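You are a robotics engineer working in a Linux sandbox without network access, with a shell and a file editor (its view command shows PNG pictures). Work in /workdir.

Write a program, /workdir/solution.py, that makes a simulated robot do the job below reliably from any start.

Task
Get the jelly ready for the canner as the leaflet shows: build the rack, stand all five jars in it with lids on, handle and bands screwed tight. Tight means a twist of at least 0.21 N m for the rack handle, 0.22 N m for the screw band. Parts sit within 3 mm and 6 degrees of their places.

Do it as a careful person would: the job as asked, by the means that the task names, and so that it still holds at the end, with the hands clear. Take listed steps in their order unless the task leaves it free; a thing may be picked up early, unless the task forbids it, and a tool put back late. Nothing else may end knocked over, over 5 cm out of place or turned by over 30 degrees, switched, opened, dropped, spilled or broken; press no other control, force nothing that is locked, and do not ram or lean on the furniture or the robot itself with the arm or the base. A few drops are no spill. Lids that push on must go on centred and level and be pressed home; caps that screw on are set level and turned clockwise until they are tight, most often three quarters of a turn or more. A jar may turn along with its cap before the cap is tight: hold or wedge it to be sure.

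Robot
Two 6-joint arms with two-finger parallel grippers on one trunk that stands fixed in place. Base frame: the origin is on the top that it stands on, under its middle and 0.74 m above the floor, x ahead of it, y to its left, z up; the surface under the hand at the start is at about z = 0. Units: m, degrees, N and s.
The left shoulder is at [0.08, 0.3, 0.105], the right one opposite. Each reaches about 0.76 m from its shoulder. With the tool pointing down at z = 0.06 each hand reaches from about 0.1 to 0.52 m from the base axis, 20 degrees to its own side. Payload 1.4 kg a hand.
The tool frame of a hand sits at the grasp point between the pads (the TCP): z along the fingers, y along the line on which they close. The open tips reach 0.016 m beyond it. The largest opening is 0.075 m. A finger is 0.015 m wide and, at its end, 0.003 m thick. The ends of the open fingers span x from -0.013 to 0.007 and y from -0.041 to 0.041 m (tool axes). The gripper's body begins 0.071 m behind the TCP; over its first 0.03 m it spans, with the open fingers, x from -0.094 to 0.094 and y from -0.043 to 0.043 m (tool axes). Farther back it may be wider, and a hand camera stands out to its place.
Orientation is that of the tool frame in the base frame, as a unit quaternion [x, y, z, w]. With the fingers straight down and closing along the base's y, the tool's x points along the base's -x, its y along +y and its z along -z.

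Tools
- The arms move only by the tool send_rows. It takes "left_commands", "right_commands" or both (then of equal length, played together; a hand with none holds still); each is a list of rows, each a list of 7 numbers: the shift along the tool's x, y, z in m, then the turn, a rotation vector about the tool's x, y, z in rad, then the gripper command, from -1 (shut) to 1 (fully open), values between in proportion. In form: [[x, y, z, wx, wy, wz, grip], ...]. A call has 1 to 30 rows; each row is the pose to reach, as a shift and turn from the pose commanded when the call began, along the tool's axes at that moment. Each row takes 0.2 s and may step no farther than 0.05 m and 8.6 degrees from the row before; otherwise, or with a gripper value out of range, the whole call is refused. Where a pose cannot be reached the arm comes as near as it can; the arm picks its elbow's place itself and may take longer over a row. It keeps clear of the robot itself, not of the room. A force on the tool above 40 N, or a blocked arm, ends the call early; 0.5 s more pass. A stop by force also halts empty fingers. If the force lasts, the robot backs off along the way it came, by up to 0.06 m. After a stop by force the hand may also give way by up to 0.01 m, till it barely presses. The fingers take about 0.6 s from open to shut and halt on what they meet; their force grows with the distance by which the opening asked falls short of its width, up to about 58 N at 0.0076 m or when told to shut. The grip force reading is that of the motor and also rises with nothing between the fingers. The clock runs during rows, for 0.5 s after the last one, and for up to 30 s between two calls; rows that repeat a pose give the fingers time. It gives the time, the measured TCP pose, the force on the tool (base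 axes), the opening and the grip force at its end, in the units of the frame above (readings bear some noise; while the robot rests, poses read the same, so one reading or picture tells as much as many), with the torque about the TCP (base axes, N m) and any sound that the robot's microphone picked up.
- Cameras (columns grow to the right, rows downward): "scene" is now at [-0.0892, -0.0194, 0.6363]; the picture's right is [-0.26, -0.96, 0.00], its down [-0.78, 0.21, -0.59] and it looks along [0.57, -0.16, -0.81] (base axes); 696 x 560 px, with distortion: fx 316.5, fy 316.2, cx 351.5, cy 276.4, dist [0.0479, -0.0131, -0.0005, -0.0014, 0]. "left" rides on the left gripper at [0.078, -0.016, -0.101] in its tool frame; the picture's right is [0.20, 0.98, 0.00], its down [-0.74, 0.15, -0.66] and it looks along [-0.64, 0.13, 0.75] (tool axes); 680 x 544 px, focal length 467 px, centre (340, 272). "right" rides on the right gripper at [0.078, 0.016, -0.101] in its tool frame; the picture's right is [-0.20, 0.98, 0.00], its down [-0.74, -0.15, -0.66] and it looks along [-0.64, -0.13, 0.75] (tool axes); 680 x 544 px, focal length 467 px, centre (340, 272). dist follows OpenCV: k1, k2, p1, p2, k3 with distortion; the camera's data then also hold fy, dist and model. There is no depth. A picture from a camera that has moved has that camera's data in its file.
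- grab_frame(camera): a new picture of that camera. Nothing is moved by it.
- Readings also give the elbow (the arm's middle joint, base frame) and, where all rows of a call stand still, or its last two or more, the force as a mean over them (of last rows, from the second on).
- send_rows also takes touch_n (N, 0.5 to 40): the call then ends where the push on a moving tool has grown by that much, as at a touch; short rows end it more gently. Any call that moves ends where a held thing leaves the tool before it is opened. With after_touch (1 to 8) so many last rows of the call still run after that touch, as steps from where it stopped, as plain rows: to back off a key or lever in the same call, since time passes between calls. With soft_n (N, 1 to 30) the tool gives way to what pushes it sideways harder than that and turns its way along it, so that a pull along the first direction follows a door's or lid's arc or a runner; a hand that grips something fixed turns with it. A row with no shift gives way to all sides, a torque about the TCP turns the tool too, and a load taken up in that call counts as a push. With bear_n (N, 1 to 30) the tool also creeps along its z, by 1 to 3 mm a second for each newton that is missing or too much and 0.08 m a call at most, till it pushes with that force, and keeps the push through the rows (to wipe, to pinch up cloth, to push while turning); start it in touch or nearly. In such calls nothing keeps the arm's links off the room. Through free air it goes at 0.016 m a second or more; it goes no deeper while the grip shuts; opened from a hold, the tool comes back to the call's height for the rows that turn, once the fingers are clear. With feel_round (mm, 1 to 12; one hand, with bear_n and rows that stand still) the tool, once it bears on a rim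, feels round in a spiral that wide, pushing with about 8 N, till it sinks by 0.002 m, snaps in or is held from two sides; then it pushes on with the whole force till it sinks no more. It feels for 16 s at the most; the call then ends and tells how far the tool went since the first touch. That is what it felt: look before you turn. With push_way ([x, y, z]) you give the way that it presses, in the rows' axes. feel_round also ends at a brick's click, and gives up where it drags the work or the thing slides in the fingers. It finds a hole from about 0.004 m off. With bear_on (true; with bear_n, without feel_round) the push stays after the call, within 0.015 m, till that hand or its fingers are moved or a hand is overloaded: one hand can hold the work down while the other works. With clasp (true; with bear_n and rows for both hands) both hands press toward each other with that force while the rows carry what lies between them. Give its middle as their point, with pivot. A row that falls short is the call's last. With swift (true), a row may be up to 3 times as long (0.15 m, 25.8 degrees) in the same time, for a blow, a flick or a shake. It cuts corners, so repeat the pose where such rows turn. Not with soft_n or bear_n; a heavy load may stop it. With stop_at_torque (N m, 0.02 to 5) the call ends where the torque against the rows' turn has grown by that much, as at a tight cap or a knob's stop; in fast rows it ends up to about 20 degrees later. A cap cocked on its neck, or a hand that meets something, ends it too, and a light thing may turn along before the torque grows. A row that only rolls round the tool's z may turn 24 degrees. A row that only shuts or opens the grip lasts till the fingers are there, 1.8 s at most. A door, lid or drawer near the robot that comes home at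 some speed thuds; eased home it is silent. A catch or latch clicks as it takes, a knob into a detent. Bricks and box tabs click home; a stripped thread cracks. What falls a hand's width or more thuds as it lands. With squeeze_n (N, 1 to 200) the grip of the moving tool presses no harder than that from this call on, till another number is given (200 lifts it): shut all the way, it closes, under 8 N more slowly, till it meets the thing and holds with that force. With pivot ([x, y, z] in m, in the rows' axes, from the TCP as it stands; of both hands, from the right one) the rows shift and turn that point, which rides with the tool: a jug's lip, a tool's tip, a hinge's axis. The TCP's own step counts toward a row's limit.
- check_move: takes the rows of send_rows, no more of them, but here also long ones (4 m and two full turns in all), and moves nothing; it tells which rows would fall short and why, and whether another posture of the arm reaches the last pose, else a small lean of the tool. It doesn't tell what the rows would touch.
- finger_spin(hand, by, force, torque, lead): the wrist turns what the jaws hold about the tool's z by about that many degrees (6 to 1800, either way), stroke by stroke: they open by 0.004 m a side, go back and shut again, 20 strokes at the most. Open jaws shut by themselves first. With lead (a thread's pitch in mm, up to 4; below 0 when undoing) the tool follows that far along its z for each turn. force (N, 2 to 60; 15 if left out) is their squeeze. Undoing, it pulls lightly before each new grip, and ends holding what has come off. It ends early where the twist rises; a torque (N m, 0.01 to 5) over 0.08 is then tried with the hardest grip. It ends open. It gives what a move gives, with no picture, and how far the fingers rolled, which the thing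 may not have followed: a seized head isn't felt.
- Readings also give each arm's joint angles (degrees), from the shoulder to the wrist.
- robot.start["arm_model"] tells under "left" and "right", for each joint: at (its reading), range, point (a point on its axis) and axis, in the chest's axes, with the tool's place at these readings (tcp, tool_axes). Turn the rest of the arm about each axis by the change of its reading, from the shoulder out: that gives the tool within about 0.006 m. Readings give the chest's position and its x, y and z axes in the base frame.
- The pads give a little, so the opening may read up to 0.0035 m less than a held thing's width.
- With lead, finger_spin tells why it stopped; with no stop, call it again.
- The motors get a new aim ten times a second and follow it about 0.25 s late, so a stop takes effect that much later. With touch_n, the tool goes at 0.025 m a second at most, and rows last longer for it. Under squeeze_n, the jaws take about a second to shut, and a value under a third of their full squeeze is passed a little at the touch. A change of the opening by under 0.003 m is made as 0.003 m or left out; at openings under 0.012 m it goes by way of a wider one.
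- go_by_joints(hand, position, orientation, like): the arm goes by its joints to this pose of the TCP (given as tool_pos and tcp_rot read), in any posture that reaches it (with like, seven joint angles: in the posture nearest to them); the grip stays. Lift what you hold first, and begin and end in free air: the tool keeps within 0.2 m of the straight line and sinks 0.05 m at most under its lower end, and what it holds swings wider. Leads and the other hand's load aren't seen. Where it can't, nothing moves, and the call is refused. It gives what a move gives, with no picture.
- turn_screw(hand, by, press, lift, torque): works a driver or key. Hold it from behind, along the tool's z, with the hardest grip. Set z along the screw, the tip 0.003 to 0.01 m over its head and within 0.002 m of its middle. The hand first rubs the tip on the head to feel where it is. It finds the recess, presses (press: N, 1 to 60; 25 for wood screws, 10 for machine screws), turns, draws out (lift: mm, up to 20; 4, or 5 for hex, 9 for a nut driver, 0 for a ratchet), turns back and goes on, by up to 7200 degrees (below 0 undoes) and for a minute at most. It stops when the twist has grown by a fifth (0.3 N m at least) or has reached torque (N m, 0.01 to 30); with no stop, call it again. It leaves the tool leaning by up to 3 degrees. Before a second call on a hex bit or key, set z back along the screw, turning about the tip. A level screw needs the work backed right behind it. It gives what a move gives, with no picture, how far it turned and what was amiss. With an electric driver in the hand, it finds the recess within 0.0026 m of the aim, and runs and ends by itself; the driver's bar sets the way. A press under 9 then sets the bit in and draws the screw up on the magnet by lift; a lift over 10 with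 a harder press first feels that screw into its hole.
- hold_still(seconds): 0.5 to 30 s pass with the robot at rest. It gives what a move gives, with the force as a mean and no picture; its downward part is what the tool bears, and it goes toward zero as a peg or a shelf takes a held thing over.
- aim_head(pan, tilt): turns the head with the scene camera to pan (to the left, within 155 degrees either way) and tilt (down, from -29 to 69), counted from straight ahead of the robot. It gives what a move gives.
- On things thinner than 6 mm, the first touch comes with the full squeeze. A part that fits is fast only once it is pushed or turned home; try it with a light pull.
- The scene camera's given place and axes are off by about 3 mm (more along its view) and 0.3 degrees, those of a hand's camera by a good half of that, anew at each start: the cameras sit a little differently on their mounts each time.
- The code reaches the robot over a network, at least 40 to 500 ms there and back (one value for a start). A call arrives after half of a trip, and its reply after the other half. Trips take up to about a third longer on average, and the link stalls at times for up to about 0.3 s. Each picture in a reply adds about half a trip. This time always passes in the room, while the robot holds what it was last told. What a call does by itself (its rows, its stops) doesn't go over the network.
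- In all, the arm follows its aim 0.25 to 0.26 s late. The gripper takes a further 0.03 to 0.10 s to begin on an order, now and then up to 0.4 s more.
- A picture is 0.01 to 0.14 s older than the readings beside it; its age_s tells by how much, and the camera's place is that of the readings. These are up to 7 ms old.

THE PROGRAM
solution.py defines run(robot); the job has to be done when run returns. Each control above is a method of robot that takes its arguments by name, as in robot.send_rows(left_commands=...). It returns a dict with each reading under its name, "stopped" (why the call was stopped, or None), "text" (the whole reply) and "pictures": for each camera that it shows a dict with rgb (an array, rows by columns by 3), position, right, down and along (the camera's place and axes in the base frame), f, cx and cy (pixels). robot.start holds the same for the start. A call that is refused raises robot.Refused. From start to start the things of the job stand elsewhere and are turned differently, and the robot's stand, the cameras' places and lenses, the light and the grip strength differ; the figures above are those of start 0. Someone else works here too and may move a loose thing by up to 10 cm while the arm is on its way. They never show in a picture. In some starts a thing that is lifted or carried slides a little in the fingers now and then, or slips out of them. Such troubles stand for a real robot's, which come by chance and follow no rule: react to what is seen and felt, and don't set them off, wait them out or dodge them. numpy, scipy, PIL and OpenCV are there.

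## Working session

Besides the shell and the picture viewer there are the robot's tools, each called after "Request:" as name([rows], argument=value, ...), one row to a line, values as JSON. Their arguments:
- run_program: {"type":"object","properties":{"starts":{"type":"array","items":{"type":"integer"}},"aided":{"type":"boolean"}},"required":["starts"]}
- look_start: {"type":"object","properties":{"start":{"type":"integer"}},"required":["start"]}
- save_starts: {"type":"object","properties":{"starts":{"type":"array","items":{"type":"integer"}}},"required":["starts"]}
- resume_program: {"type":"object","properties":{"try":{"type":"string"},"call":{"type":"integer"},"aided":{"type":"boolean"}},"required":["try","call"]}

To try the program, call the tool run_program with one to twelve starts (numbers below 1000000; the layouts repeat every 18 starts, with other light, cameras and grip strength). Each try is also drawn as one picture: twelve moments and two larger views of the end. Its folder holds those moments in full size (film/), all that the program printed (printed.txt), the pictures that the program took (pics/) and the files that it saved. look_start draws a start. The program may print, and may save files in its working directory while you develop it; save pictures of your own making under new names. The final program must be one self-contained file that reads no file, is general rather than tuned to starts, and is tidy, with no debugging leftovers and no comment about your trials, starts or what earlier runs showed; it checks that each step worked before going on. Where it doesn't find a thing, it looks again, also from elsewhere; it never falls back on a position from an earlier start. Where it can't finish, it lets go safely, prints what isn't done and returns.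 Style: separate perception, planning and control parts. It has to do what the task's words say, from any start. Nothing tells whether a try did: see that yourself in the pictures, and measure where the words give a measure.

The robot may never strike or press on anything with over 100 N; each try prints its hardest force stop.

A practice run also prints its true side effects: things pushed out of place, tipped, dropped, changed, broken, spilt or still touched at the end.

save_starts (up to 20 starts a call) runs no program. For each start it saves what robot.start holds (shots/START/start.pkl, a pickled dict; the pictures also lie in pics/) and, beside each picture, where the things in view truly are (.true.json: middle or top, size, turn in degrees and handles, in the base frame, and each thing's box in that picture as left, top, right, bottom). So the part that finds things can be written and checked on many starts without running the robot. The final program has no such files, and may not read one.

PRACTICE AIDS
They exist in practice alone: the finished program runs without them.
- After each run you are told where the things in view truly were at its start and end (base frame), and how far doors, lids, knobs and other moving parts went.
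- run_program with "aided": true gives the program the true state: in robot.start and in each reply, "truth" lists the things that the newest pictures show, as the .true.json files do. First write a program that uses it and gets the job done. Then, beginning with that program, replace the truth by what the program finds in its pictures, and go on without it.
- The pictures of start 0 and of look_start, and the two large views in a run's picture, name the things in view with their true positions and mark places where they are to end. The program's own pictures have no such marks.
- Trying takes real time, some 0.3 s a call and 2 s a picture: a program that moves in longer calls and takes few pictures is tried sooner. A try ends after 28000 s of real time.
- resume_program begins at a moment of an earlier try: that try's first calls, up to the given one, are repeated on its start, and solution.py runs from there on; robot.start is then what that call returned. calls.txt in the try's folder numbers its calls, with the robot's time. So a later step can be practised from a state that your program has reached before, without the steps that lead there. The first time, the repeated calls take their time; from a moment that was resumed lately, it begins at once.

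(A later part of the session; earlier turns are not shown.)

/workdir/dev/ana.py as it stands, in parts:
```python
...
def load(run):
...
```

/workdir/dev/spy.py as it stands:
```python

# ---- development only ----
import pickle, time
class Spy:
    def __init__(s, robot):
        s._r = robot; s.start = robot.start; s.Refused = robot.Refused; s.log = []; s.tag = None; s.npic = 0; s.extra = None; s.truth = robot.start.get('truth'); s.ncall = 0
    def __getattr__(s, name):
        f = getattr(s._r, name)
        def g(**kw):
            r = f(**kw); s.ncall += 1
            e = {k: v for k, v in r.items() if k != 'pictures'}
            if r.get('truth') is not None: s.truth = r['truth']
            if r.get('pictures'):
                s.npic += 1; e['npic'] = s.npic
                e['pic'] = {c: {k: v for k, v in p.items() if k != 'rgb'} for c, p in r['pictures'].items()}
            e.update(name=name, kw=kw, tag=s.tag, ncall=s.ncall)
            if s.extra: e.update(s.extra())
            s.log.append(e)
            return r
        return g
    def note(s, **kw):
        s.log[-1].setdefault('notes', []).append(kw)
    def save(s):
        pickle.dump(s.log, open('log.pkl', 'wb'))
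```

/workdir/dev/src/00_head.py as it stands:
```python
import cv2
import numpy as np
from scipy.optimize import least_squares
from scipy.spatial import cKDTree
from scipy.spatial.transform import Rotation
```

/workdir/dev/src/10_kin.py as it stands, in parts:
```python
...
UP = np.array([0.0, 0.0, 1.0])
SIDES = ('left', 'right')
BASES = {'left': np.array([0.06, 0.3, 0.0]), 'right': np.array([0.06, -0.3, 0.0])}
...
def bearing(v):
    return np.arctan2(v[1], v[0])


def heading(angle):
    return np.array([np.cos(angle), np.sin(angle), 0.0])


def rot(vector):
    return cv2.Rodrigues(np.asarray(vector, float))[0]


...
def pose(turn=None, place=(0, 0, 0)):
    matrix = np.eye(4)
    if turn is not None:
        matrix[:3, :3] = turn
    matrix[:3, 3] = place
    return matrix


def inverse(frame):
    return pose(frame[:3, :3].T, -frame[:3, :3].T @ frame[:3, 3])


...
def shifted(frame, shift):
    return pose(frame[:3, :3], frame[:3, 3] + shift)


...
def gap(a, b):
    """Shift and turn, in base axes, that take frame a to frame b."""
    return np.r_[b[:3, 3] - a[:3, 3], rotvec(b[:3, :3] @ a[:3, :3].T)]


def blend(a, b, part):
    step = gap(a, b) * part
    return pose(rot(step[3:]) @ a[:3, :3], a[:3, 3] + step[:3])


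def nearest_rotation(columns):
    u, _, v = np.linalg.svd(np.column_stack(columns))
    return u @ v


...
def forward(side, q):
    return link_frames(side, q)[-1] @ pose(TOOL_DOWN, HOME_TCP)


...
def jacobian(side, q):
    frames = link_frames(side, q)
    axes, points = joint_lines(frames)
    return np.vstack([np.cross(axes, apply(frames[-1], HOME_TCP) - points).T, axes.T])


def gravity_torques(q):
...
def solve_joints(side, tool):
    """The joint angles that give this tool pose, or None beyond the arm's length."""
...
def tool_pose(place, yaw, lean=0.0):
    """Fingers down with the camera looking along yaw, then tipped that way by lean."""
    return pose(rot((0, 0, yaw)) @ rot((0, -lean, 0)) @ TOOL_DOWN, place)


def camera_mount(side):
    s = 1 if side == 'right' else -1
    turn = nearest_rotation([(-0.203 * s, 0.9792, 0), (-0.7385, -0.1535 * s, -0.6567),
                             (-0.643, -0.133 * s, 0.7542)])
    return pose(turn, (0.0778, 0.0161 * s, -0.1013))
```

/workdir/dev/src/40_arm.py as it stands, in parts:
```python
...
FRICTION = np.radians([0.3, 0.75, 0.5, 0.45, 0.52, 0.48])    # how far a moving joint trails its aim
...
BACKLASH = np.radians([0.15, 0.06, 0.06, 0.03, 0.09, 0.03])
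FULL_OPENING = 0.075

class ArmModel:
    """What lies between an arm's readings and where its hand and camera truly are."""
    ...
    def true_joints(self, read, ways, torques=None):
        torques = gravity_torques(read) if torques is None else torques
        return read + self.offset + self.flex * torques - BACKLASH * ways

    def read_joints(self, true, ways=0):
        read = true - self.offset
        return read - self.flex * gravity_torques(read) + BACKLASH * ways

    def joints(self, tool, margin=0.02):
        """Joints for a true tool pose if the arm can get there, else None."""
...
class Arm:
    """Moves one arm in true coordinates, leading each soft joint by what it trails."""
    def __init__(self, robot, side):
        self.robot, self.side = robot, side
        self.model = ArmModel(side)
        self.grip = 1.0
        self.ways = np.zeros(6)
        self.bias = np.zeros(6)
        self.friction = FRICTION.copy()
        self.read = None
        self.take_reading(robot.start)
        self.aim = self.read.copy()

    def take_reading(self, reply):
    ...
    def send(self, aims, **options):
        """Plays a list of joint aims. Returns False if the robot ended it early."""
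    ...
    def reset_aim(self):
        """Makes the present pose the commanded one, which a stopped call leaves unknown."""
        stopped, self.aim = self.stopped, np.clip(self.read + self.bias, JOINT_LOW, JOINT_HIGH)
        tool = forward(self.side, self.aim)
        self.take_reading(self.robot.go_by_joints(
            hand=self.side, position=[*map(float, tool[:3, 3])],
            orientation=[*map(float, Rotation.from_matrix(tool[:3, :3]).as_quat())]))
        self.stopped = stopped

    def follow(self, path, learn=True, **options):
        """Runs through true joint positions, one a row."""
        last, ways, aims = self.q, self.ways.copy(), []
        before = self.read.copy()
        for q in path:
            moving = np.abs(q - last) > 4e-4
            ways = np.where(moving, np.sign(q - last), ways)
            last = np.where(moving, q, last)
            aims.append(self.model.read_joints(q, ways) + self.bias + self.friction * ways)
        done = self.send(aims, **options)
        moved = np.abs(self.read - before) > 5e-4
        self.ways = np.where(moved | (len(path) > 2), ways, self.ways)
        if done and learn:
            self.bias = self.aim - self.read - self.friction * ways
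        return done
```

```bash
cd /workdir; cat > tmp/k.py <<'E'
import sys,pickle,numpy as np,collections
np.set_printoptions(precision=2,suppress=True,linewidth=200)
for run in sys.argv[1:]:
    log=pickle.load(open(f'runs/{run}/log.pkl','rb'))
    G=collections.defaultdict(list)
    for e in log:
        for n in e.get('notes',[]): G[e['tag']].append(n)
    print(run)
    for t,N in G.items():
        E=np.array([n['err'] for n in N]); s=f"{t:6s} pos rms {np.sqrt((E[:,:3]**2).mean(0))*1e3} max {np.linalg.norm(E[:,:2],axis=1).max()*1e3:.1f}"
        if 'q' in N[0]: s+=f" joint rms {np.degrees(np.sqrt(np.mean([(n['want']-n['q'])**2 for n in N],0)))}"
        print(s)
k=0
for e in log:
    for n in e.get('notes',[]):
        if 'q' in n and k<27:
            k+=1; print(f"{e['tag']:6s}",'req',np.degrees(n['want']-n['q0']),'err',np.degrees(n['want']-n['q']),'lag',np.degrees(n['aim']-n['read']))
E
python tmp/k.py 009_start1 009_start5 009_start8
```

```text
009_start1
big    pos rms [1.2  0.99 1.33] max 2.8 joint rms [0.19 0.2  0.24 0.17 0.14 0.22]
fix0   pos rms [0.6  1.04 1.14] max 2.2 joint rms [0.16 0.24 0.19 0.13 0.22 0.22]
fix1   pos rms [0.9  1.25 1.24] max 3.6 joint rms [0.19 0.35 0.19 0.25 0.22 0.23]
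fix2   pos rms [1.28 1.08 1.48] max 2.7 joint rms [0.18 0.32 0.2  0.25 0.22 0.28]
small  pos rms [1.1  0.94 1.39] max 2.5 joint rms [0.17 0.27 0.21 0.2  0.27 0.35]
sfix0  pos rms [1.17 0.97 1.43] max 2.8 joint rms [0.22 0.28 0.29 0.29 0.3  0.34]
sfix1  pos rms [1.   1.01 1.09] max 2.5 joint rms [0.21 0.26 0.24 0.27 0.23 0.3 ]
down   pos rms [0.95 0.96 1.4 ] max 2.5 joint rms [0.18 0.32 0.24 0.21 0.14 0.29]
dfix   pos rms [0.72 0.94 1.42] max 2.7 joint rms [0.18 0.26 0.16 0.2  0.2  0.28]
hold   pos rms [0.69 0.99 1.43] max 2.8
009_start5
big    pos rms [0.94 1.61 1.47] max 3.9 joint rms [0.16 0.38 0.47 0.29 0.34 0.24]
fix0   pos rms [0.77 1.09 0.92] max 2.2 joint rms [0.15 0.27 0.33 0.32 0.34 0.36]
fix1   pos rms [1.06 0.96 0.79] max 2.3 joint rms [0.1  0.26 0.22 0.19 0.35 0.46]
fix2   pos rms [1.25 1.04 1.35] max 3.4 joint rms [0.1  0.25 0.23 0.15 0.31 0.44]
small  pos rms [1.11 0.94 1.1 ] max 2.5 joint rms [0.13 0.25 0.2  0.23 0.27 0.4 ]
sfix0  pos rms [1.08 1.13 1.37] max 3.2 joint rms [0.12 0.24 0.17 0.24 0.29 0.4 ]
sfix1  pos rms [1.   0.95 0.72] max 2.6 joint rms [0.12 0.2  0.17 0.19 0.34 0.36]
down   pos rms [0.96 0.95 1.21] max 2.2 joint rms [0.14 0.24 0.32 0.32 0.27 0.38]
dfix   pos rms [0.96 0.95 1.64] max 2.3 joint rms [0.13 0.25 0.38 0.28 0.3  0.39]
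hold   pos rms [0.9  0.92 1.65] max 2.0
009_start8
big    pos rms [1.33 1.03 1.32] max 2.8 joint rms [0.08 0.31 0.22 0.27 0.27 0.27]
fix0   pos rms [0.82 0.96 1.59] max 2.3 joint rms [0.08 0.3  0.24 0.23 0.35 0.3 ]
fix1   pos rms [1.09 1.06 1.51] max 2.7 joint rms [0.1  0.26 0.31 0.24 0.31 0.39]
fix2   pos rms [0.74 1.21 1.  ] max 2.2 joint rms [0.1  0.23 0.21 0.13 0.33 0.49]
small  pos rms [0.7  1.37 1.13] max 2.4 joint rms [0.13 0.29 0.3  0.25 0.31 0.46]
sfix0  pos rms [0.78 1.07 0.97] max 2.1 joint rms [0.17 0.27 0.27 0.2  0.31 0.39]
sfix1  pos rms [0.57 1.19 1.37] max 2.7 joint rms [0.18 0.24 0.17 0.19 0.25 0.4 ]
down   pos rms [0.73 1.08 1.22] max 2.5 joint rms [0.16 0.2  0.16 0.26 0.27 0.39]
dfix   pos rms [0.67 0.94 0.81] max 1.8 joint rms [0.08 0.19 0.25 0.18 0.31 0.39]
hold   pos rms [0.7  0.93 0.98] max 1.8
big    req [ 29.27   5.72  13.5   -2.28  -1.09 -23.23] err [-0.06 -0.15  0.06  0.18  0.39  0.06] lag [ 0.42  0.54  0.17 -0.4  -0.16 -0.18]
fix0   req [-0.06 -0.15  0.06  0.18  0.39  0.06] err [-0.11 -0.01 -0.03 -0.3  -0.44 -0.55] lag [-0.29 -0.98  0.14  0.21  0.45  0.22]
fix1   req [-0.11 -0.01 -0.03 -0.3  -0.44 -0.55] err [ 0.01  0.16  0.8  -0.2   0.21  0.62] lag [-0.28 -0.83 -0.06 -0.87 -0.38 -0.12]
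fix2   req [ 0.01  0.16  0.8  -0.2   0.21  0.62] err [-0.12 -0.01 -0.54  0.21 -0.44 -0.71] lag [-0.4   0.66  0.39 -0.65  0.21  0.14]
small  req [-0.35  0.05 -0.88  0.49 -0.45 -0.93] err [ 0.11 -0.07 -0.07 -0.01  0.28  0.39] lag [-0.28  0.59 -0.68  0.24 -0.54 -0.44]
sfix0  req [ 0.11 -0.07 -0.07 -0.01  0.28  0.39] err [ 0.04  0.02 -0.03  0.1  -0.05 -0.34] lag [ 0.35 -0.89 -0.71  0.35  0.44  0.19]
sfix1  req [ 0.04  0.02 -0.03  0.1  -0.05 -0.34] err [-0.29  0.24  0.11 -0.06  0.09  0.4 ] lag [ 0.07 -0.66 -0.6   0.31 -0.5  -0.38]
down   req [-0.29  0.46  4.37 -4.54  0.09  0.4 ] err [ 0.19 -0.17  0.04  0.01 -0.06 -0.32] lag [-0.34  0.67  0.44 -0.58  0.47  0.26]
dfix   req [ 0.19 -0.17  0.04  0.01 -0.06 -0.32] err [-0.09 -0.14 -0.12  0.23  0.1   0.32] lag [ 0.17 -0.98  0.33 -0.34 -0.47 -0.38]
big    req [-35.25  -6.03   0.09   5.69   0.11   2.75] err [ 0.08  0.35 -0.13 -0.02 -0.65 -0.56] lag [-0.35 -0.63  0.2   0.56 -0.08  0.02]
fix0   req [ 0.08  0.35 -0.13 -0.02 -0.65 -0.56] err [ 0.07 -0.41  0.37 -0.39  0.69  0.66] lag [ 0.32  0.46 -0.43  0.17 -0.42 -0.28]
fix1   req [ 0.07 -0.41  0.37 -0.39  0.69  0.66] err [-0.16  0.22 -0.22  0.35 -0.45 -0.5 ] lag [ 0.17 -0.82  0.35 -0.37  0.17  0.18]
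fix2   req [-0.16  0.22 -0.22  0.35 -0.45 -0.5 ] err [ 0.18  0.17 -0.13 -0.08  0.5   0.32] lag [-0.25  0.85 -0.78  0.46 -0.37 -0.45]
small  req [ 0.01  0.13 -0.35  0.19  0.5   0.15] err [ 0.12 -0.28  0.27 -0.02 -0.09 -0.32] lag [-0.13  0.57 -0.51  0.45  0.58  0.19]
sfix0  req [ 0.12 -0.28  0.27 -0.02 -0.09 -0.32] err [-0.16  0.22 -0.34  0.07  0.18  0.57] lag [ 0.31 -0.72  0.16  0.53 -0.28 -0.2 ]
sfix1  req [-0.16  0.22 -0.34  0.07  0.18  0.57] err [-0.14 -0.09  0.22 -0.34 -0.41 -0.56] lag [-0.43  0.69 -0.62  0.2   0.35  0.2 ]
down   req [-0.14  0.02  4.63 -4.86 -0.41 -0.56] err [ 0.14 -0.02  0.08  0.04  0.28  0.58] lag [-0.29  0.67  0.45 -0.65 -0.41 -0.18]
dfix   req [ 0.14 -0.02  0.08  0.04  0.28  0.58] err [-0.09 -0.08 -0.29  0.02 -0.34 -0.67] lag [0.22 0.59 0.17 0.27 0.28 0.11]
big    req [ 12.1  -14.25  12.55  -2.2    2.52  36.68] err [0.11 0.23 0.36 0.04 0.22 0.1 ] lag [ 0.33 -0.68  0.53 -0.57  0.5   0.21]
fix0   req [0.11 0.23 0.36 0.04 0.22 0.1 ] err [-0.18 -0.34 -0.03 -0.06 -0.17  0.02] lag [0.14 0.47 0.5  0.27 0.33 0.23]
fix1   req [-0.18 -0.34 -0.03 -0.06 -0.17  0.02] err [ 0.04  0.55 -0.25  0.33  0.42 -0.19] lag [-0.41 -0.49 -0.75 -0.28 -0.29  0.04]
fix2   req [ 0.04  0.55 -0.25  0.33  0.42 -0.19] err [ 0.1  -0.44  0.19 -0.15 -0.31  0.73] lag [ 0.28  0.58 -0.56  0.47  0.44 -0.18]
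small  req [ 0.67 -0.51 -0.2   0.33 -0.24  1.31] err [ 0.04  0.49 -0.26  0.23  0.36 -0.51] lag [ 0.32 -0.44 -0.82  0.72 -0.24  0.27]
sfix0  req [ 0.04  0.49 -0.26  0.23  0.36 -0.51] err [-0.14 -0.7   0.45 -0.39 -0.47  0.51] lag [ 0.18  0.37 -0.37  0.33  0.33 -0.19]
sfix1  req [-0.14 -0.7   0.45 -0.39 -0.47  0.51] err [-0.15  0.53 -0.05  0.07  0.15 -0.71] lag [-0.56 -0.6   0.58 -0.48 -0.56  0.07]
down   req [-0.15  0.86  4.2  -4.51  0.15 -0.71] err [ 0.24 -0.36 -0.05 -0.22 -0.28  0.38] lag [-0.33  0.53  0.53 -0.7   0.2  -0.52]
dfix   req [ 0.24 -0.36 -0.05 -0.22 -0.28  0.38] err [-0.1   0.18 -0.1   0.14  0.27 -0.24] lag [ 0.18 -0.79 -0.57 -0.55 -0.56  0.2 ]
```

```bash
cd /workdir/dev; cat > e5.py <<'E'
def run(robot):
    R = Spy(robot)
    try:
        arms = {s: Arm(R, s) for s in SIDES}
        for s, sg in (('left', 1), ('right', -1)):
            a = arms[s]; q0 = a.q; q1 = np.radians([0, 10, -15, -15, 0, 0])
            a.follow([q0 + (q1 - q0) * k / 6 for k in (1, 2, 3, 4, 5, 5.7, 6)])
        a = arms['right']; rng = np.random.default_rng(1)
        def go(T, n=None):
            q0 = a.aim; q1 = solve_joints('right', T)
            n = n or int(np.abs(q1 - q0).max() / .1) + 2
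            a.send([q0 + (q1 - q0) * np.sin(np.pi / 2 * (k + 1) / n) for k in range(n)])
        go(tool_pose([.33, -.25, .13], .3))
        def rec(tag): R.note(tag=tag, aim=a.aim.copy(), read=a.read.copy())
        d = np.radians([1, 1, -1, 1, 1, 1])
        for sg in (1, -1):
            for k in range(22):
                a.send([a.aim + d * .12 * sg]); rec('step')
        for i in range(10):
            for mode in range(3):
                go(tool_pose([rng.uniform(.3, .36), rng.uniform(-.3, -.2), rng.uniform(.11, .13)], rng.uniform(0, .6), rng.uniform(0, .15)))
                c = a.aim.copy()
                if mode == 0: a.send([c + FRICTION * 1.8 * (1 - k / 12) * (-1) ** k for k in range(13)])
                if mode == 1: a.send([c + FRICTION * (1.6 - k / 24) * (-1) ** (k // 2) for k in range(20)] + [c])
                if mode == 2: a.send([c - FRICTION * 3, c - FRICTION * 3] + [c - FRICTION * (1.5 - 2.5 * k / 8) for k in range(9)] + [c])
                rec('dither%d' % mode)
    finally:
        R.save()
E
cat src/00_head.py src/10_kin.py src/40_arm.py spy.py e5.py > ../solution.py
```

```text
(no output)
```

Request:
run_program(starts=[5])

```text
start 5: the program ran to its end; ended at 210 s after 107 calls; force stops 0; side effects: none; picture: runs/010_start5/film.png
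truly, at the start (base frame, m): canning rack plate middle [0.358, 0.164, 0.026], turned -84.0 degrees; rack spacer middle [0.502, 0.064, 0.013], turned 107.0 degrees; jar divider middle [0.406, -0.125, 0.015], turned -90.0 degrees; small jelly jar middle [0.509, 0.556, 0.039], turned -12.0 degrees; flat jar lid middle [0.397, 0.377, 0.019], turned -90.0 degrees; small jelly jar middle [0.486, 0.449, 0.039], turned -169.0 degrees; flat jar lid middle [0.322, 0.553, 0.019], turned -90.0 degrees; small jelly jar middle [0.493, 0.348, 0.039], turned -43.0 degrees; flat jar lid middle [0.322, 0.465, 0.019], turned -90.0 degrees; small jelly jar middle [0.397, 0.553, 0.039], turned -90.0 degrees; flat jar lid middle [0.322, 0.377, 0.019], turned -90.0 degrees; small jelly jar middle [0.389, 0.438, 0.039], turned 179.0 degrees; flat jar lid middle [0.247, 0.553, 0.019], turned -90.0 degrees; rack handle middle [0.335, -0.258, 0.016], turned -133.0 degrees; screw band middle [0.061, 0.549, 0.007], turned 25.0 degrees; screw band middle [0.238, 0.333, 0.015], turned 34.0 degrees
truly, at the end (base frame, m): canning rack plate middle [0.358, 0.164, 0.026], turned -84.0 degrees; rack spacer middle [0.502, 0.064, 0.013], turned 107.0 degrees; jar divider middle [0.406, -0.125, 0.015], turned -90.0 degrees; small jelly jar middle [0.509, 0.556, 0.039], turned -12.0 degrees; flat jar lid middle [0.397, 0.377, 0.019], turned -90.0 degrees; small jelly jar middle [0.486, 0.449, 0.039], turned -169.0 degrees; flat jar lid middle [0.322, 0.553, 0.019], turned -90.0 degrees; small jelly jar middle [0.493, 0.348, 0.039], turned -43.0 degrees; flat jar lid middle [0.322, 0.465, 0.019], turned -90.0 degrees; small jelly jar middle [0.397, 0.553, 0.039], turned -90.0 degrees; flat jar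 lid middle [0.322, 0.377, 0.019], turned -90.0 degrees; small jelly jar middle [0.389, 0.438, 0.039], turned 179.0 degrees; flat jar lid middle [0.247, 0.553, 0.019], turned -90.0 degrees; rack handle middle [0.335, -0.258, 0.016], turned -133.0 degrees; screw band middle [0.061, 0.549, 0.007], turned 25.0 degrees; screw band middle [0.238, 0.333, 0.015], turned 34.0 degrees
```

```bash
cd /workdir; cat > tmp/k.py <<'E'
import sys,pickle,numpy as np,collections,glob
np.set_printoptions(precision=2,suppress=True,linewidth=200)
log=pickle.load(open(sorted(glob.glob('runs/*'))[-1]+'/log.pkl','rb'))
N=[n for e in log for n in e.get('notes',[])]
S=[n for n in N if n['tag']=='step']
A=np.degrees([n['aim']-S[0]['aim'] for n in S]);Q=np.degrees([n['read']-S[0]['aim'] for n in S])
print('aim',A[:,0])
for j in range(6): print(j,(Q[:,j]*(-1 if j==2 else 1)))
for m in range(3):
    D=np.degrees([n['aim']-n['read'] for n in N if n['tag']=='dither%d'%m]); print(m,D.mean(0),D.std(0))
E
python tmp/k.py
```

```text
aim [ 0.    0.12  0.24  0.36  0.48  0.6   0.72  0.84  0.96  1.08  1.2   1.32  1.44  1.56  1.68  1.8   1.92  2.04  2.16  2.28  2.4   2.52  2.4   2.28  2.16  2.04  1.92  1.8   1.68  1.56  1.44  1.32  1.2
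  1.08  0.96  0.84  0.72  0.6   0.48  0.36  0.24  0.12  0.   -0.12]
0 [-0.31 -0.31  0.1   0.1   0.36  0.33  0.43  0.55  0.55  0.79  0.83  0.82  1.09  1.1   1.56  1.69  1.7   1.7   1.79  1.81  1.86  2.2   2.21  2.    2.07  2.07  2.08  1.89  1.79  1.8   1.8   1.57  1.45
  1.26  1.29  1.27  0.95  0.94  0.74  0.69  0.68  0.64  0.26  0.23]
1 [-0.45 -0.42 -0.35 -0.36 -0.27  0.15  0.16  0.39  0.39  0.69  0.69  0.69  1.09  1.08  1.55  1.52  1.53  1.52  1.82  1.93  2.01  2.46  2.44  2.45  2.44  2.42  2.42  2.4   2.41  2.4   2.4   2.35  2.28
  2.16  1.78  1.81  1.57  1.52  1.02  1.02  1.02  1.    0.74  0.65]
2 [0.24 0.27 0.22 0.22 0.23 0.25 0.23 0.45 0.47 0.63 0.63 0.65 1.06 1.07 1.4  1.45 1.46 1.47 1.74 1.97 1.93 2.34 2.34 2.38 2.37 2.36 2.36 2.38 2.37 2.35 2.35 1.99 1.98 1.7  1.55 1.58 1.19 1.15 0.78
 0.77 0.77 0.75 0.66 0.46]
3 [-0.74 -0.72 -0.68 -0.57 -0.29  0.05  0.26  0.28  0.28  0.56  0.56  0.56  0.99  1.    1.33  1.36  1.36  1.31  1.64  1.79  1.77  2.02  2.03  2.02  2.03  2.    1.99  1.94  1.93  1.94  1.94  1.9   1.87
  1.74  1.36  1.44  1.38  1.32  0.87  0.93  0.93  0.88  0.61  0.5 ]
4 [-0.05 -0.05  0.08  0.08  0.11  0.11  0.39  0.36  0.36  0.53  0.55  0.55  0.69  0.68  1.37  1.33  1.32  1.33  1.57  1.6   1.63  2.18  2.18  2.14  2.14  2.14  2.14  1.83  1.83  1.83  1.83  1.72  1.55
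  1.56  1.32  1.33  1.16  1.17  0.91  0.95  0.96  0.79  0.45  0.46]
5 [0.28 0.28 0.36 0.36 0.38 0.41 0.47 0.52 0.52 0.7  0.71 0.71 0.88 0.89 1.16 1.38 1.38 1.38 1.75 1.8  1.83 2.16 2.17 2.12 2.15 2.15 2.16 2.01 1.92 1.92 1.92 1.76 1.71 1.56 1.14 1.12 0.93 0.92 0.78
 0.76 0.75 0.73 0.44 0.53]
0 [-0.   -0.18  0.18 -0.15  0.04  0.04] [0.07 0.11 0.15 0.1  0.06 0.11]
1 [ 0.06 -0.2  -0.01 -0.01  0.11  0.14] [0.1  0.11 0.16 0.14 0.07 0.07]
2 [ 0.1  -0.09  0.04  0.07  0.17  0.01] [0.09 0.09 0.12 0.09 0.12 0.08]
```

```bash
cd /workdir/dev; python - <<'E'
s=open('e5.py').read()
i=s.index("        d = np.radians"); j=s.index("    finally")
s=s[:i]+'''        d = np.radians([1, 1, -1, 1, 1, 0]); e6 = np.radians([0, 0, 0, 0, 0, 3.])
        a.send([a.aim + d * k * .3 for k in range(1, 8)])
        for k in range(16):
            c = a.aim + d * .12; a.send([c + e6, c]); rec('exc')
        for k in range(6):
            a.send([a.aim]); rec('zero')
        for j in (0, 1, 5):
            e = np.zeros(6); e[j] = np.radians(1)
            a.send([a.aim + e * k * .3 for k in range(1, 5)])
            for k in range(16):
                a.send([a.aim + e * .1]); rec('j%d' % j)
        for k in range(16):
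            a.send([a.aim - d * .5 * i / 3 for i in (1, 2, 3)]); rec('half')
'''+s[j:]
open('e5.py','w').write(s)
E
cat src/00_head.py src/10_kin.py src/40_arm.py spy.py e5.py > ../solution.py
```

```text
(no output)
```

Request:
run_program(starts=[5])

```text
start 5: the program ran to its end; ended at 105 s after 93 calls; force stops 0; side effects: none; picture: runs/011_start5/film.png
truly, at the start (base frame, m): canning rack plate middle [0.358, 0.164, 0.026], turned -84.0 degrees; rack spacer middle [0.502, 0.064, 0.013], turned 107.0 degrees; jar divider middle [0.406, -0.125, 0.015], turned -90.0 degrees; small jelly jar middle [0.509, 0.556, 0.039], turned -12.0 degrees; flat jar lid middle [0.397, 0.377, 0.019], turned -90.0 degrees; small jelly jar middle [0.486, 0.449, 0.039], turned -169.0 degrees; flat jar lid middle [0.322, 0.553, 0.019], turned -90.0 degrees; small jelly jar middle [0.493, 0.348, 0.039], turned -43.0 degrees; flat jar lid middle [0.322, 0.465, 0.019], turned -90.0 degrees; small jelly jar middle [0.397, 0.553, 0.039], turned -90.0 degrees; flat jar lid middle [0.322, 0.377, 0.019], turned -90.0 degrees; small jelly jar middle [0.389, 0.438, 0.039], turned 179.0 degrees; flat jar lid middle [0.247, 0.553, 0.019], turned -90.0 degrees; rack handle middle [0.335, -0.258, 0.016], turned -133.0 degrees; screw band middle [0.061, 0.549, 0.007], turned 25.0 degrees; screw band middle [0.238, 0.333, 0.015], turned 34.0 degrees
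truly, at the end (base frame, m): canning rack plate middle [0.358, 0.164, 0.026], turned -84.0 degrees; rack spacer middle [0.502, 0.064, 0.013], turned 107.0 degrees; jar divider middle [0.406, -0.125, 0.015], turned -90.0 degrees; small jelly jar middle [0.509, 0.556, 0.039], turned -12.0 degrees; flat jar lid middle [0.397, 0.377, 0.019], turned -90.0 degrees; small jelly jar middle [0.486, 0.449, 0.039], turned -169.0 degrees; flat jar lid middle [0.322, 0.553, 0.019], turned -90.0 degrees; small jelly jar middle [0.493, 0.348, 0.039], turned -43.0 degrees; flat jar lid middle [0.322, 0.465, 0.019], turned -90.0 degrees; small jelly jar middle [0.397, 0.553, 0.039], turned -90.0 degrees; flat jar lid middle [0.322, 0.377, 0.019], turned -90.0 degrees; small jelly jar middle [0.389, 0.438, 0.039], turned 179.0 degrees; flat jar lid middle [0.247, 0.553, 0.019], turned -90.0 degrees; rack handle middle [0.335, -0.258, 0.016], turned -133.0 degrees; screw band middle [0.061, 0.549, 0.007], turned 25.0 degrees; screw band middle [0.238, 0.333, 0.015], turned 34.0 degrees
```

```bash
cd /workdir; cat > tmp/k.py <<'E'
import sys,pickle,numpy as np,collections,glob
np.set_printoptions(precision=2,suppress=True,linewidth=200)
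log=pickle.load(open(sorted(glob.glob('runs/*'))[-1]+'/log.pkl','rb'))
N=[n for e in log for n in e.get('notes',[])]
for t in ('exc','zero','j0','j1','j5','half'):
    S=[n for n in N if n['tag']==t]; print(t,'(lag)')
    print(np.degrees([n['aim']-n['read'] for n in S]).T)
E
python tmp/k.py
```

```text
exc (lag)
[[ 0.14  0.19  0.24  0.22  0.28  0.21  0.25  0.25  0.21  0.2   0.18  0.32  0.37  0.37  0.28  0.3 ]
 [ 0.57  0.67  0.19  0.33  0.37  0.17  0.23  0.29  0.4   0.42  0.46  0.51  0.51  0.63  0.46  0.48]
 [-0.63 -0.74 -0.01 -0.13 -0.24 -0.36 -0.45 -0.52 -0.43 -0.37 -0.47 -0.56 -0.64 -0.74 -0.7  -0.6 ]
 [ 0.58  0.7   0.15  0.3   0.29  0.29  0.42  0.54  0.46  0.4   0.51  0.59  0.66  0.83  0.6   0.61]
 [ 0.42  0.39  0.39  0.34  0.37  0.36  0.38  0.38  0.29  0.3   0.3   0.32  0.3   0.26  0.29  0.31]
 [-0.35 -0.37 -0.41 -0.37 -0.4  -0.38 -0.21 -0.26 -0.4  -0.55 -0.25 -0.19 -0.06 -0.28 -0.44 -0.27]]
zero (lag)
[[ 0.32  0.32  0.32  0.32  0.31  0.27]
 [ 0.46  0.46  0.45  0.46  0.46  0.49]
 [-0.55 -0.55 -0.54 -0.53 -0.53 -0.54]
 [ 0.58  0.58  0.59  0.58  0.58  0.62]
 [ 0.31  0.31  0.31  0.3   0.31  0.29]
 [-0.26 -0.26 -0.26 -0.26 -0.27 -0.28]]
j0 (lag)
[[ 0.5   0.4   0.49  0.22  0.25  0.24  0.34  0.24  0.32  0.42  0.39  0.33  0.35  0.46  0.34  0.32]
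 [ 0.39  0.36  0.37  0.37  0.42  0.42  0.42  0.39  0.36  0.36  0.37  0.35  0.36  0.35  0.35  0.36]
 [-0.45 -0.44 -0.43 -0.45 -0.45 -0.45 -0.45 -0.45 -0.41 -0.41 -0.37 -0.4  -0.38 -0.37 -0.37 -0.39]
 [ 0.55  0.57  0.61  0.55  0.55  0.55  0.55  0.58  0.55  0.55  0.55  0.56  0.55  0.56  0.56  0.54]
 [ 0.32  0.34  0.34  0.1   0.11  0.1   0.11  0.11  0.12  0.12  0.13  0.18  0.17  0.17  0.17  0.18]
 [ 0.14  0.09  0.09  0.14 -0.    0.06  0.11  0.12  0.11  0.11  0.11  0.09  0.11  0.11  0.13  0.12]]
j1 (lag)
[[ 0.14  0.14  0.12  0.12  0.18  0.16  0.18  0.17  0.2   0.2   0.2   0.2   0.21  0.34  0.24  0.15]
 [ 0.56  0.66  0.76  0.36  0.49  0.58  0.69  0.79  0.2   0.3   0.41  0.49  0.58  0.45  0.44  0.49]
 [-0.32 -0.32 -0.34 -0.33 -0.35 -0.34 -0.37 -0.37 -0.28 -0.28 -0.3  -0.27 -0.26 -0.29 -0.29 -0.31]
 [ 0.46  0.46  0.52  0.38  0.41  0.41  0.46  0.46  0.4   0.4   0.44  0.4   0.41  0.28  0.28  0.38]
 [ 0.17  0.17  0.18  0.2   0.21  0.21  0.2   0.21  0.17  0.17  0.17  0.17  0.17  0.2   0.21  0.19]
 [ 0.14  0.14  0.13  0.07  0.08  0.07  0.08  0.07  0.1   0.1   0.1   0.1   0.1   0.1   0.1   0.07]]
j5 (lag)
[[ 0.14  0.11  0.1   0.1   0.17  0.11  0.11  0.15  0.15  0.15  0.15  0.15  0.14  0.22  0.18  0.18]
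 [ 0.2   0.22  0.21  0.24  0.22  0.22  0.2   0.2   0.19  0.19  0.19  0.19  0.19  0.19  0.18  0.18]
 [-0.27 -0.24 -0.23 -0.24 -0.21 -0.21 -0.18 -0.18 -0.17 -0.17 -0.17 -0.17 -0.16 -0.17 -0.17 -0.17]
 [ 0.28  0.27  0.27  0.3   0.32  0.32  0.29  0.28  0.29  0.29  0.29  0.29  0.29  0.28  0.29  0.29]
 [ 0.14  0.16  0.16  0.16  0.15  0.14  0.14  0.16  0.16  0.16  0.16  0.16  0.16  0.17  0.16  0.16]
 [ 0.6   0.58  0.67  0.77  0.9   0.93  1.02  0.49  0.59  0.69  0.79  0.89  0.98  0.53  0.61  0.71]]
half (lag)
[[-0.3  -0.38 -0.44 -0.31 -0.35 -0.35 -0.34 -0.52 -0.62 -0.47 -0.31 -0.28 -0.5  -0.38 -0.39 -0.43]
 [-0.35 -0.72 -1.02 -0.91 -0.97 -0.85 -0.94 -1.09 -1.02 -1.12 -0.9  -0.9  -0.92 -0.89 -0.81 -1.02]
 [ 0.32  0.7   0.76  0.37  0.7   0.37  0.65  0.76  0.75  0.8   0.59  0.44  0.56  0.47  0.52  0.66]
 [-0.15 -0.43 -0.49 -0.33 -0.55 -0.41 -0.52 -0.61 -0.53 -0.47 -0.59 -0.34 -0.42 -0.46 -0.53 -0.6 ]
 [-0.37 -0.42 -0.57 -0.38 -0.41 -0.42 -0.51 -0.58 -0.6  -0.6  -0.4  -0.47 -0.57 -0.49 -0.26 -0.51]
 [ 0.24  0.11  0.13  0.1   0.11  0.15  0.11  0.18 -0.02  0.02  0.07  0.03  0.06  0.13  0.04  0.08]]
```

```bash
cd /workdir/dev; cat > src/20_view.py <<'E'
# ---------------------------------------------------------------------------
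# Perception: pictures and the rack plate
# ---------------------------------------------------------------------------

PLATE_RADIUS, PLATE_TOP = 0.104, 0.004
PLATE_HOLES = np.array([radius * heading(2 * np.pi * k / count)
                        for radius, count in ((0.028, 10), (0.048, 15), (0.068, 20), (0.088, 25))
                        for k in range(count)])


class View:
    """An undistorted picture with its camera's pose and the part of it that the robot hides."""

    def __init__(self, picture, frame=None):
        self.rgb = np.ascontiguousarray(picture['rgb'])
        self.focal = picture['f']
        self.centre = np.array([picture['cx'], picture['cy']]) - 0.5
        self.matrix = np.array([[self.focal, 0, self.centre[0]], [0, self.focal, self.centre[1]], [0, 0, 1]])
        if 'dist' in picture:
            lens = self.matrix.copy()
            lens[1, 1] = picture['fy']
            self.rgb = cv2.undistort(self.rgb, lens, np.array(picture['dist'], float), None, self.matrix)
        self.told = pose(nearest_rotation([picture[k] for k in ('right', 'down', 'along')]), picture['position'])
        self.frame = self.told if frame is None else frame
        self.hidden = np.zeros(self.rgb.shape[:2], np.uint8)
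        self.tone = np.log(cv2.GaussianBlur(self.rgb.astype(np.float32), (0, 0), 0.8) + 20)

    @property
    def eye(self):
        return self.frame[:3, 3]

    def project(self, points):
        local = (np.asarray(points, float) - self.eye) @ self.frame[:3, :3]
        return local[..., :2] / np.maximum(local[..., 2:], 1e-3) * self.focal + self.centre

    def rays(self, pixels):
        flat = (np.asarray(pixels, float) - self.centre) / self.focal
        return np.concatenate([flat, np.ones(flat.shape[:-1] + (1,))], -1) @ self.frame[:3, :3].T

    def on_level(self, pixels, height):
        rays = self.rays(pixels)
        return self.eye + rays * (height - self.eye[2]) / np.minimum(rays[..., 2:], -1e-3)

    def shows(self, pixels, border=3):
        rows, columns = self.hidden.shape
        u, v = pixels[..., 0], pixels[..., 1]
        inside = (u > border) & (v > border) & (u < columns - 1 - border) & (v < rows - 1 - border)
        return inside & (self.hidden[np.where(inside, v, 0).astype(int), np.where(inside, u, 0).astype(int)] == 0)

    def hide(self, corners, spare=3):
        """Masks the outline of a convex body."""
        ahead = corners[(corners - self.eye) @ self.frame[:3, 2] > 0.004]
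        if len(ahead) > 2:
            hull = cv2.convexHull(np.clip(self.project(ahead), -9000, 9000).round().astype(np.int32))
            cv2.fillConvexPoly(self.hidden, hull, 1)
            cv2.polylines(self.hidden, [hull], True, 1, 2 * spare + 1)


def sample(image, pixels):
    grid = np.asarray(pixels, np.float32).reshape(-1, pixels.shape[-2], 2)
    values = cv2.remap(image, grid, None, cv2.INTER_LINEAR, borderMode=cv2.BORDER_REPLICATE)
    return values.reshape(pixels.shape[:-1] + image.shape[2:])


def dark_spots(view):
    """Centres of small dark grey ellipses, in pixels."""
    grey = cv2.GaussianBlur(view.rgb.astype(np.float32).mean(2), (0, 0), 0.8)
    ground = cv2.morphologyEx(grey, cv2.MORPH_CLOSE, cv2.getStructuringElement(cv2.MORPH_ELLIPSE, (31, 31)))
    count, labels, boxes, centres = cv2.connectedComponentsWithStats((grey < 0.8 * ground).astype(np.uint8))
    spots = []
    for label in range(1, count):
        left, top, wide, high, area = boxes[label]
        if not 14 < area < 700:
            continue
        patch = labels[top:top + high, left:left + wide] == label
        thin, long = np.linalg.eigvalsh(np.cov(np.nonzero(patch)))
        colour = view.rgb[top:top + high, left:left + wide][patch].mean(0)
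        if long < 8 * thin and area > 3.8 * np.pi * np.sqrt(thin * long) and np.ptp(colour) < 0.3 * colour.max():
            spots.append(centres[label])
    spots = np.reshape(spots, (-1, 2))
    return spots[view.shows(spots, 8)]


def grow_hole_match(seen, placed, seed):
    """Extends a match of two holes to all seen ones. Returns which fit, and their holes."""
    holes = cKDTree(PLATE_HOLES[:, :2])
    for reach in (0.04, 0.06, 0.09, 0.3, 0.3):
        miss, index = holes.query(placed)
        use = (miss < 0.004) & (np.linalg.norm(seen - seen[seed], axis=1) < reach)
        if use.sum() < 6:
            return np.zeros(len(seen), bool), index
        if reach < 0.05:
            spread = np.c_[seen, np.ones(len(seen))]
            placed = spread @ np.linalg.lstsq(spread[use], PLATE_HOLES[index[use], :2], rcond=None)[0]
        elif (mapping := cv2.findHomography(seen[use], PLATE_HOLES[index[use], :2])[0]) is not None:
            placed = cv2.perspectiveTransform(seen[None], mapping)[0]
    miss, index = holes.query(placed)
    return miss < 0.0008, index


def match_holes(seen):
    """Pairs spots, given on the plate's level, with the hole pattern."""
    near, holes = cKDTree(seen), cKDTree(PLATE_HOLES[:, :2])
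    spots, pattern = seen @ (1, 1j), PLATE_HOLES[:, :2] @ (1, 1j)
    one_fifth = np.flatnonzero((np.angle(pattern) + 0.01) % (2 * np.pi) < 0.4 * np.pi)
    best = np.zeros(len(seen), bool), None
    for a in np.argsort(near.query(seen, 7)[0].sum(1))[:4]:
        b = near.query(seen[a], 2)[1][1]
        for i in one_fifth:
            for j in holes.query(PLATE_HOLES[i, :2], 7)[1][1:]:
                scale = (pattern[j] - pattern[i]) / (spots[b] - spots[a])
                if 0.75 < abs(scale) < 1.3:
                    placed = (spots - spots[a]) * scale + pattern[i]
                    match = grow_hole_match(seen, np.c_[placed.real, placed.imag], a)
                    best = max(best, match, key=lambda m: m[0].sum())
        if best[0].sum() > 0.8 * len(seen):
            break
    return best


def sight_plate(view, middle):
    """The plate's pose in the camera's frame and the number of holes seen, or None."""
    spots = dark_spots(view)
    seen = view.on_level(spots, PLATE_TOP)[:, :2]
    near = np.linalg.norm(seen - middle[:2], axis=1) < 0.15
    if near.sum() < 16:
        return None
    fits, index = match_holes(seen[near])
    if fits.sum() < max(16, 0.55 * near.sum()):
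        return None
    holes, spots = PLATE_HOLES[index[fits]], spots[near][fits]
    _, turn, place = cv2.solvePnP(holes, spots, view.matrix, None, flags=cv2.SOLVEPNP_IPPE)
    turn, place = cv2.solvePnPRefineLM(holes, spots, view.matrix, None, turn, place)
    return pose(rot(turn.ravel()), place.ravel()), int(fits.sum())


def plate_pose(values):
    return pose(rot((0, 0, values[2])), (values[0], values[1], PLATE_TOP))


def plate_error(plate, seen):
    """How far a sighting is off the plate's pose; the hole pattern repeats every fifth of a turn."""
    turn = np.round(bearing((inverse(plate) @ seen)[:3, 0]) / (0.4 * np.pi)) * 0.4 * np.pi
    return gap(plate @ pose(rot((0, 0, turn))), seen)


def calibrate(sightings):
    """Fits both arms' models and the plate's pose to sightings of the plate.

    Returns the models, the plate's pose and each sighting's remaining error in m."""
    size = len(ArmModel.SPREAD)
    torques = [gravity_torques(s['read']) for s in sightings]

    def seen_plate(models, s, torque):
        model = models[s['side']]
        return forward(s['side'], model.true_joints(s['read'], s['ways'], torque)) @ model.mount @ s['plate']

    def unpack(x):
        return {side: ArmModel(side, x[k * size:(k + 1) * size]) for k, side in enumerate(SIDES)}, plate_pose(x[-3:])

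    def errors(x):
        models, plate = unpack(x)
        return np.array([plate_error(plate, seen_plate(models, s, t)) for s, t in zip(sightings, torques)])

    def residuals(x):
        return np.r_[(errors(x) / np.repeat([0.0004, 0.002], 3)).ravel(), x[:-3] / np.tile(ArmModel.SPREAD, 2)]

    first = seen_plate({side: ArmModel(side) for side in SIDES}, sightings[0], torques[0])
    start = np.r_[np.zeros(2 * size), first[:2, 3], bearing(first[:3, 0])]
    x = least_squares(residuals, start, x_scale=np.r_[np.tile(ArmModel.SPREAD, 2), 0.01, 0.01, 0.04], max_nfev=8).x
    return *unpack(x), np.linalg.norm(errors(x)[:, :3], axis=1)


E
python - <<'E'
s=open('src/40_arm.py').read()
i=s.index("    def follow(")
s=s[:i]+'''    def follow(self, path, push=None, **options):
        """Runs through true joint positions, one a row, pressing with the force `push`."""
        last, ways, aims = self.q, self.ways.copy(), []
        travel = np.zeros(6)
        for q in path:
            moving = np.abs(q - last) > 0.002
            travel = np.where(moving & (np.sign(q - last) != ways), 0, travel) + np.abs(q - last) * moving
            ways = np.where(moving, np.sign(q - last), ways)
            last = np.where(moving, q, last)
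            aims.append(self.model.read_joints(q, ways) + self.sag(q, push) + self.friction * ways * (travel > 0))
        done = self.send(aims, **options)
        self.ways = ways
        if done and push is None:
            surplus = (self.aim - self.read - self.sag(last) - self.friction * ways) * (travel > 0.03)
            self.bias += 0.25 * np.clip(surplus, -0.006, 0.006)
            self.friction += 0.1 * np.clip(surplus, -0.006, 0.006) * ways
        return done

    def sag(self, q, push=None):
        """How far the aim has to lie beyond q to bear the load and to press."""
        force = self.load * UP + (0 if push is None else push)
        return self.bias + jacobian(self.side, q)[:3].T @ force / STIFFNESS

    def move(self, tool, straight=True, step=0.03, **options):
        """Goes to a true tool pose, along a line or by the joints, easing into it."""
        start, q0, q1 = self.tool, self.q, solve_joints(self.side, tool)
        way = gap(start, tool)
        rows = int(1.4 * max(np.linalg.norm(way[:3]) / step, np.linalg.norm(way[3:]) / 0.14)) + 2
        parts = np.sin(np.linspace(0, np.pi / 2, rows + 1)[1:] * 0.9) / np.sin(0.45 * np.pi)
        path = [solve_joints(self.side, blend(start, tool, t)) if straight else None for t in parts]
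        return self.follow([q0 + (q1 - q0) * t if q is None else q for q, t in zip(path, parts)], **options)

    def set_grip(self, width, **options):
        self.grip = float(np.clip(2 * width / FULL_OPENING - 1, -1, 1))
        return self.send([self.aim], **options)

    def look(self):
        picture = self.robot.grab_frame(camera=self.side)['pictures'][self.side]
        view = View(picture, self.tool @ self.model.mount)
        return view


'''
s=s.replace("FULL_OPENING = 0.075","STIFFNESS = np.array([80, 80, 80, 40, 10, 10.0])             # N m a radian\nFULL_OPENING = 0.075").replace("        self.grip = 1.0\n","        self.grip = 1.0\n        self.load = 0.0\n")
open('src/40_arm.py','w').write(s)
E
cat > common.py <<'E'
def truth_of(R, name):
    return [t for t in R.truth if name in t['name']]
def raise_arms(arms):
    for s in SIDES:
        a = arms[s]; a.move(forward(s, np.radians([0, 10, -15, -15, 0, 0])), straight=False)
def swing(a, deg):
    a.move(forward(a.side, np.radians([deg, 10, -15, -15, 0, 0])), straight=False, step=.045)
def calib_poses(side, mid):
    b = bearing(mid - BASES[side]); D = np.linalg.norm((mid - BASES[side])[:2])
    out = []
    for turn, back, z, lean in ((0, .14, .17, 10), (-55, .08, .16, 12), (-30, .04, .15, 25), (0, .18, .21, 25), (30, .04, .15, 25), (55, .08, .16, 12), (0, .08, .14, 5)):
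        yaw = b + np.radians(turn) * min(1, .3 / D) ** 1.5
        for extra in np.arange(0, .3, .01):
            p = mid * (1, 1, 0) - heading(yaw) * (back + extra) + z * UP
            T = pose(rot(np.radians(lean + extra * 40) * heading(b - np.pi / 2))) @ tool_pose((0, 0, 0), yaw); T[:3, 3] = p
            if ArmModel(side).joints(T, .05) is not None: out.append(T); break
    return out
def do_calibration(R, arms, mid, order=SIDES):
    S = []
    for s in order:
        a = arms[s]; other = arms[SIDES[s == 'left']]
        swing(other, 40 if other.side == 'left' else -40)
        for T in calib_poses(s, mid):
            R.tag = 'cal'; a.move(T, straight=False); v = a.look(); r = sight_plate(v, mid)
            if r: S.append(dict(side=s, read=solve_joints(s, v.told @ inverse(camera_mount(s))), ways=a.ways.copy(), plate=r[0], n=r[1]))
        swing(a, np.degrees(a.q[0]))
    t = time.time(); models, plate, err = calibrate(S)
    for s in SIDES: arms[s].model = models[s]
    R.note(S=S, plate=plate, values={s: models[s].values for s in SIDES})
    print('cal', [x['n'] for x in S], (err * 1e3).round(1), plate[:2, 3].round(4), round(time.time() - t, 1))
    return plate
E
cat > e6.py <<'E'
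def run(robot):
    R = Spy(robot)
    try:
        arms = {s: Arm(R, s) for s in SIDES}
        R.extra = lambda: dict(state={s: dict(tool=a.tool, cam=a.tool @ a.model.mount, aim=a.aim.copy(), read=a.read.copy(), width=a.width) for s, a in arms.items()})
        truth = list(R.truth); mid = np.array(truth_of(R, 'plate')[0]['centre'])
        raise_arms(arms)
        plate = do_calibration(R, arms, mid, ('right', 'left'))
        L, Rt = arms['left'], arms['right']
        # part close-ups by the left arm (layout 15)
        def views(a, p, tag, specs):
            b = bearing(np.array(p) - BASES[a.side])
            for turn, lean, back, up in specs:
                yaw = b + np.radians(turn)
                T = pose(rot(np.radians(lean) * heading(b - np.pi / 2))) @ tool_pose((0, 0, 0), yaw); T[:3, 3] = np.array(p) - heading(yaw) * back + up * UP
                if a.model.joints(T) is None: print('no', tag, turn, lean); continue
                R.tag = tag; a.move(T); a.look()
            a.move(shifted(a.tool, [0, 0, .0]))
        views(L, [.322, .055, .053], 'stud', ((0, 0, 0, .035), (50, 5, .02, .025), (-50, 5, .02, .025), (0, 30, .03, .02)))
        views(L, [.496, .069, .026], 'spacer', ((0, 20, .03, .07), (0, 20, .01, .02), (0, 35, .02, .02), (-30, 20, .02, .04), (0, 20, .03, .08)))
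        views(L, [.474, .279, .07], 'jar', ((0, 15, .03, .06), (0, 5, .0, .025), (0, 30, .02, .02), (40, 12, .01, .03), (-40, 12, .01, .03), (0, 12, .03, .05)))
        views(L, [.324, .278, .02], 'lid', ((0, 0, 0, .09), (0, 0, 0, .03), (0, 0, -.02, .05), (0, 30, .02, .025), (50, 0, 0, .05), (0, 0, 0, .1)))
        swing(L, 0)
        # own fingers at several openings, against the table
        R.tag = 'fingers'
        for a in (L, Rt):
            a.move(tool_pose([.23, .08 if a is L else -.08, .1], np.pi * (-.75 if a is L else .75), 0), straight=False)
            for w in (.075, .05, .03, .012, 0):
                a.set_grip(w); a.look()
            a.set_grip(.075)
            swing(a, 0)
        views(Rt, [.406, -.225, .022], 'divider', ((0, 0, 0, .1), (0, 0, 0, .04), (40, 0, 0, .06), (0, 30, .03, .05), (-30, 0, .02, .1)))
        swing(Rt, 10)
        views(Rt, [.486, -.337, .12], 'handle', ((0, 20, .02, .04), (0, 25, .06, -.01), (0, 30, .08, -.04), (0, 15, .06, .02)))
        swing(Rt, 0)
        # stiffness: press on the table with shut fingers
        a = Rt; a.set_grip(0); R.tag = 'press'
        T = tool_pose([.25, -.09, .04], .8); a.move(shifted(T, [0, 0, .08]), straight=False); a.move(T)
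        for z in np.arange(.024, .008, -.002):
            a.follow([solve_joints('right', shifted(T, [0, 0, z - .04]))], push=np.zeros(3)); a.take_reading(R.hold_still(seconds=.5))
        q = a.q
        for F in ((0, 0, -4), (0, 0, -8), (0, 0, -16), (0, 0, -24), (5, 0, -24), (-5, 0, -24), (0, 5, -24), (0, -5, -24), (0, 0, -12), (0, 0, 0)):
            a.follow([q, q], push=np.array(F, float)); a.take_reading(R.hold_still(seconds=.5)); R.note(F=F)
        a.move(shifted(T, [0, 0, .08])); a.set_grip(.075)
        # left gripper seen by the right camera against the table
        Rt.move(tool_pose([.26, -.1, .2], 1.35, np.radians(22)), straight=False)
        R.tag = 'carve'
        for yaw in (50, 20, -10, -40, -70, -100, -130, -150):
            L.move(tool_pose([.27, .08, .085], np.radians(yaw)), straight=False); Rt.look()
        swing(L, 0); swing(Rt, 0)
    finally:
        R.save()
E
cat src/00_head.py src/10_kin.py src/20_view.py src/40_arm.py spy.py common.py e6.py > ../solution.py; python -c "
exec(open('/workdir/solution.py').read())
for s in SIDES:
  for m in ([.322,.055,0],[.323,-.193,0]):
    print(s,[(T[:3,3].round(2).tolist()) for T in calib_poses(s,np.array(m))])
"
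```

```text
left [[0.22, 0.15, 0.17], [0.32, 0.13, 0.16], [0.31, 0.09, 0.15], [0.19, 0.18, 0.21], [0.28, 0.07, 0.15], [0.24, 0.06, 0.16], [0.26, 0.11, 0.14]]
left [[0.24, -0.04, 0.17], [0.31, -0.06, 0.16], [0.31, -0.14, 0.15], [0.24, -0.03, 0.21], [0.28, -0.15, 0.15], [0.22, -0.11, 0.16], [0.25, -0.06, 0.14]]
right [[0.24, -0.06, 0.17], [0.25, 0.02, 0.16], [0.29, 0.03, 0.15], [0.22, -0.09, 0.21], [0.31, 0.02, 0.15], [0.31, -0.02, 0.16], [0.27, -0.01, 0.14]]
right [[0.19, -0.25, 0.17], [0.26, -0.15, 0.16], [0.28, -0.19, 0.15], [0.3, -0.22, 0.15], [0.31, -0.27, 0.16], [0.25, -0.22, 0.14]]
```

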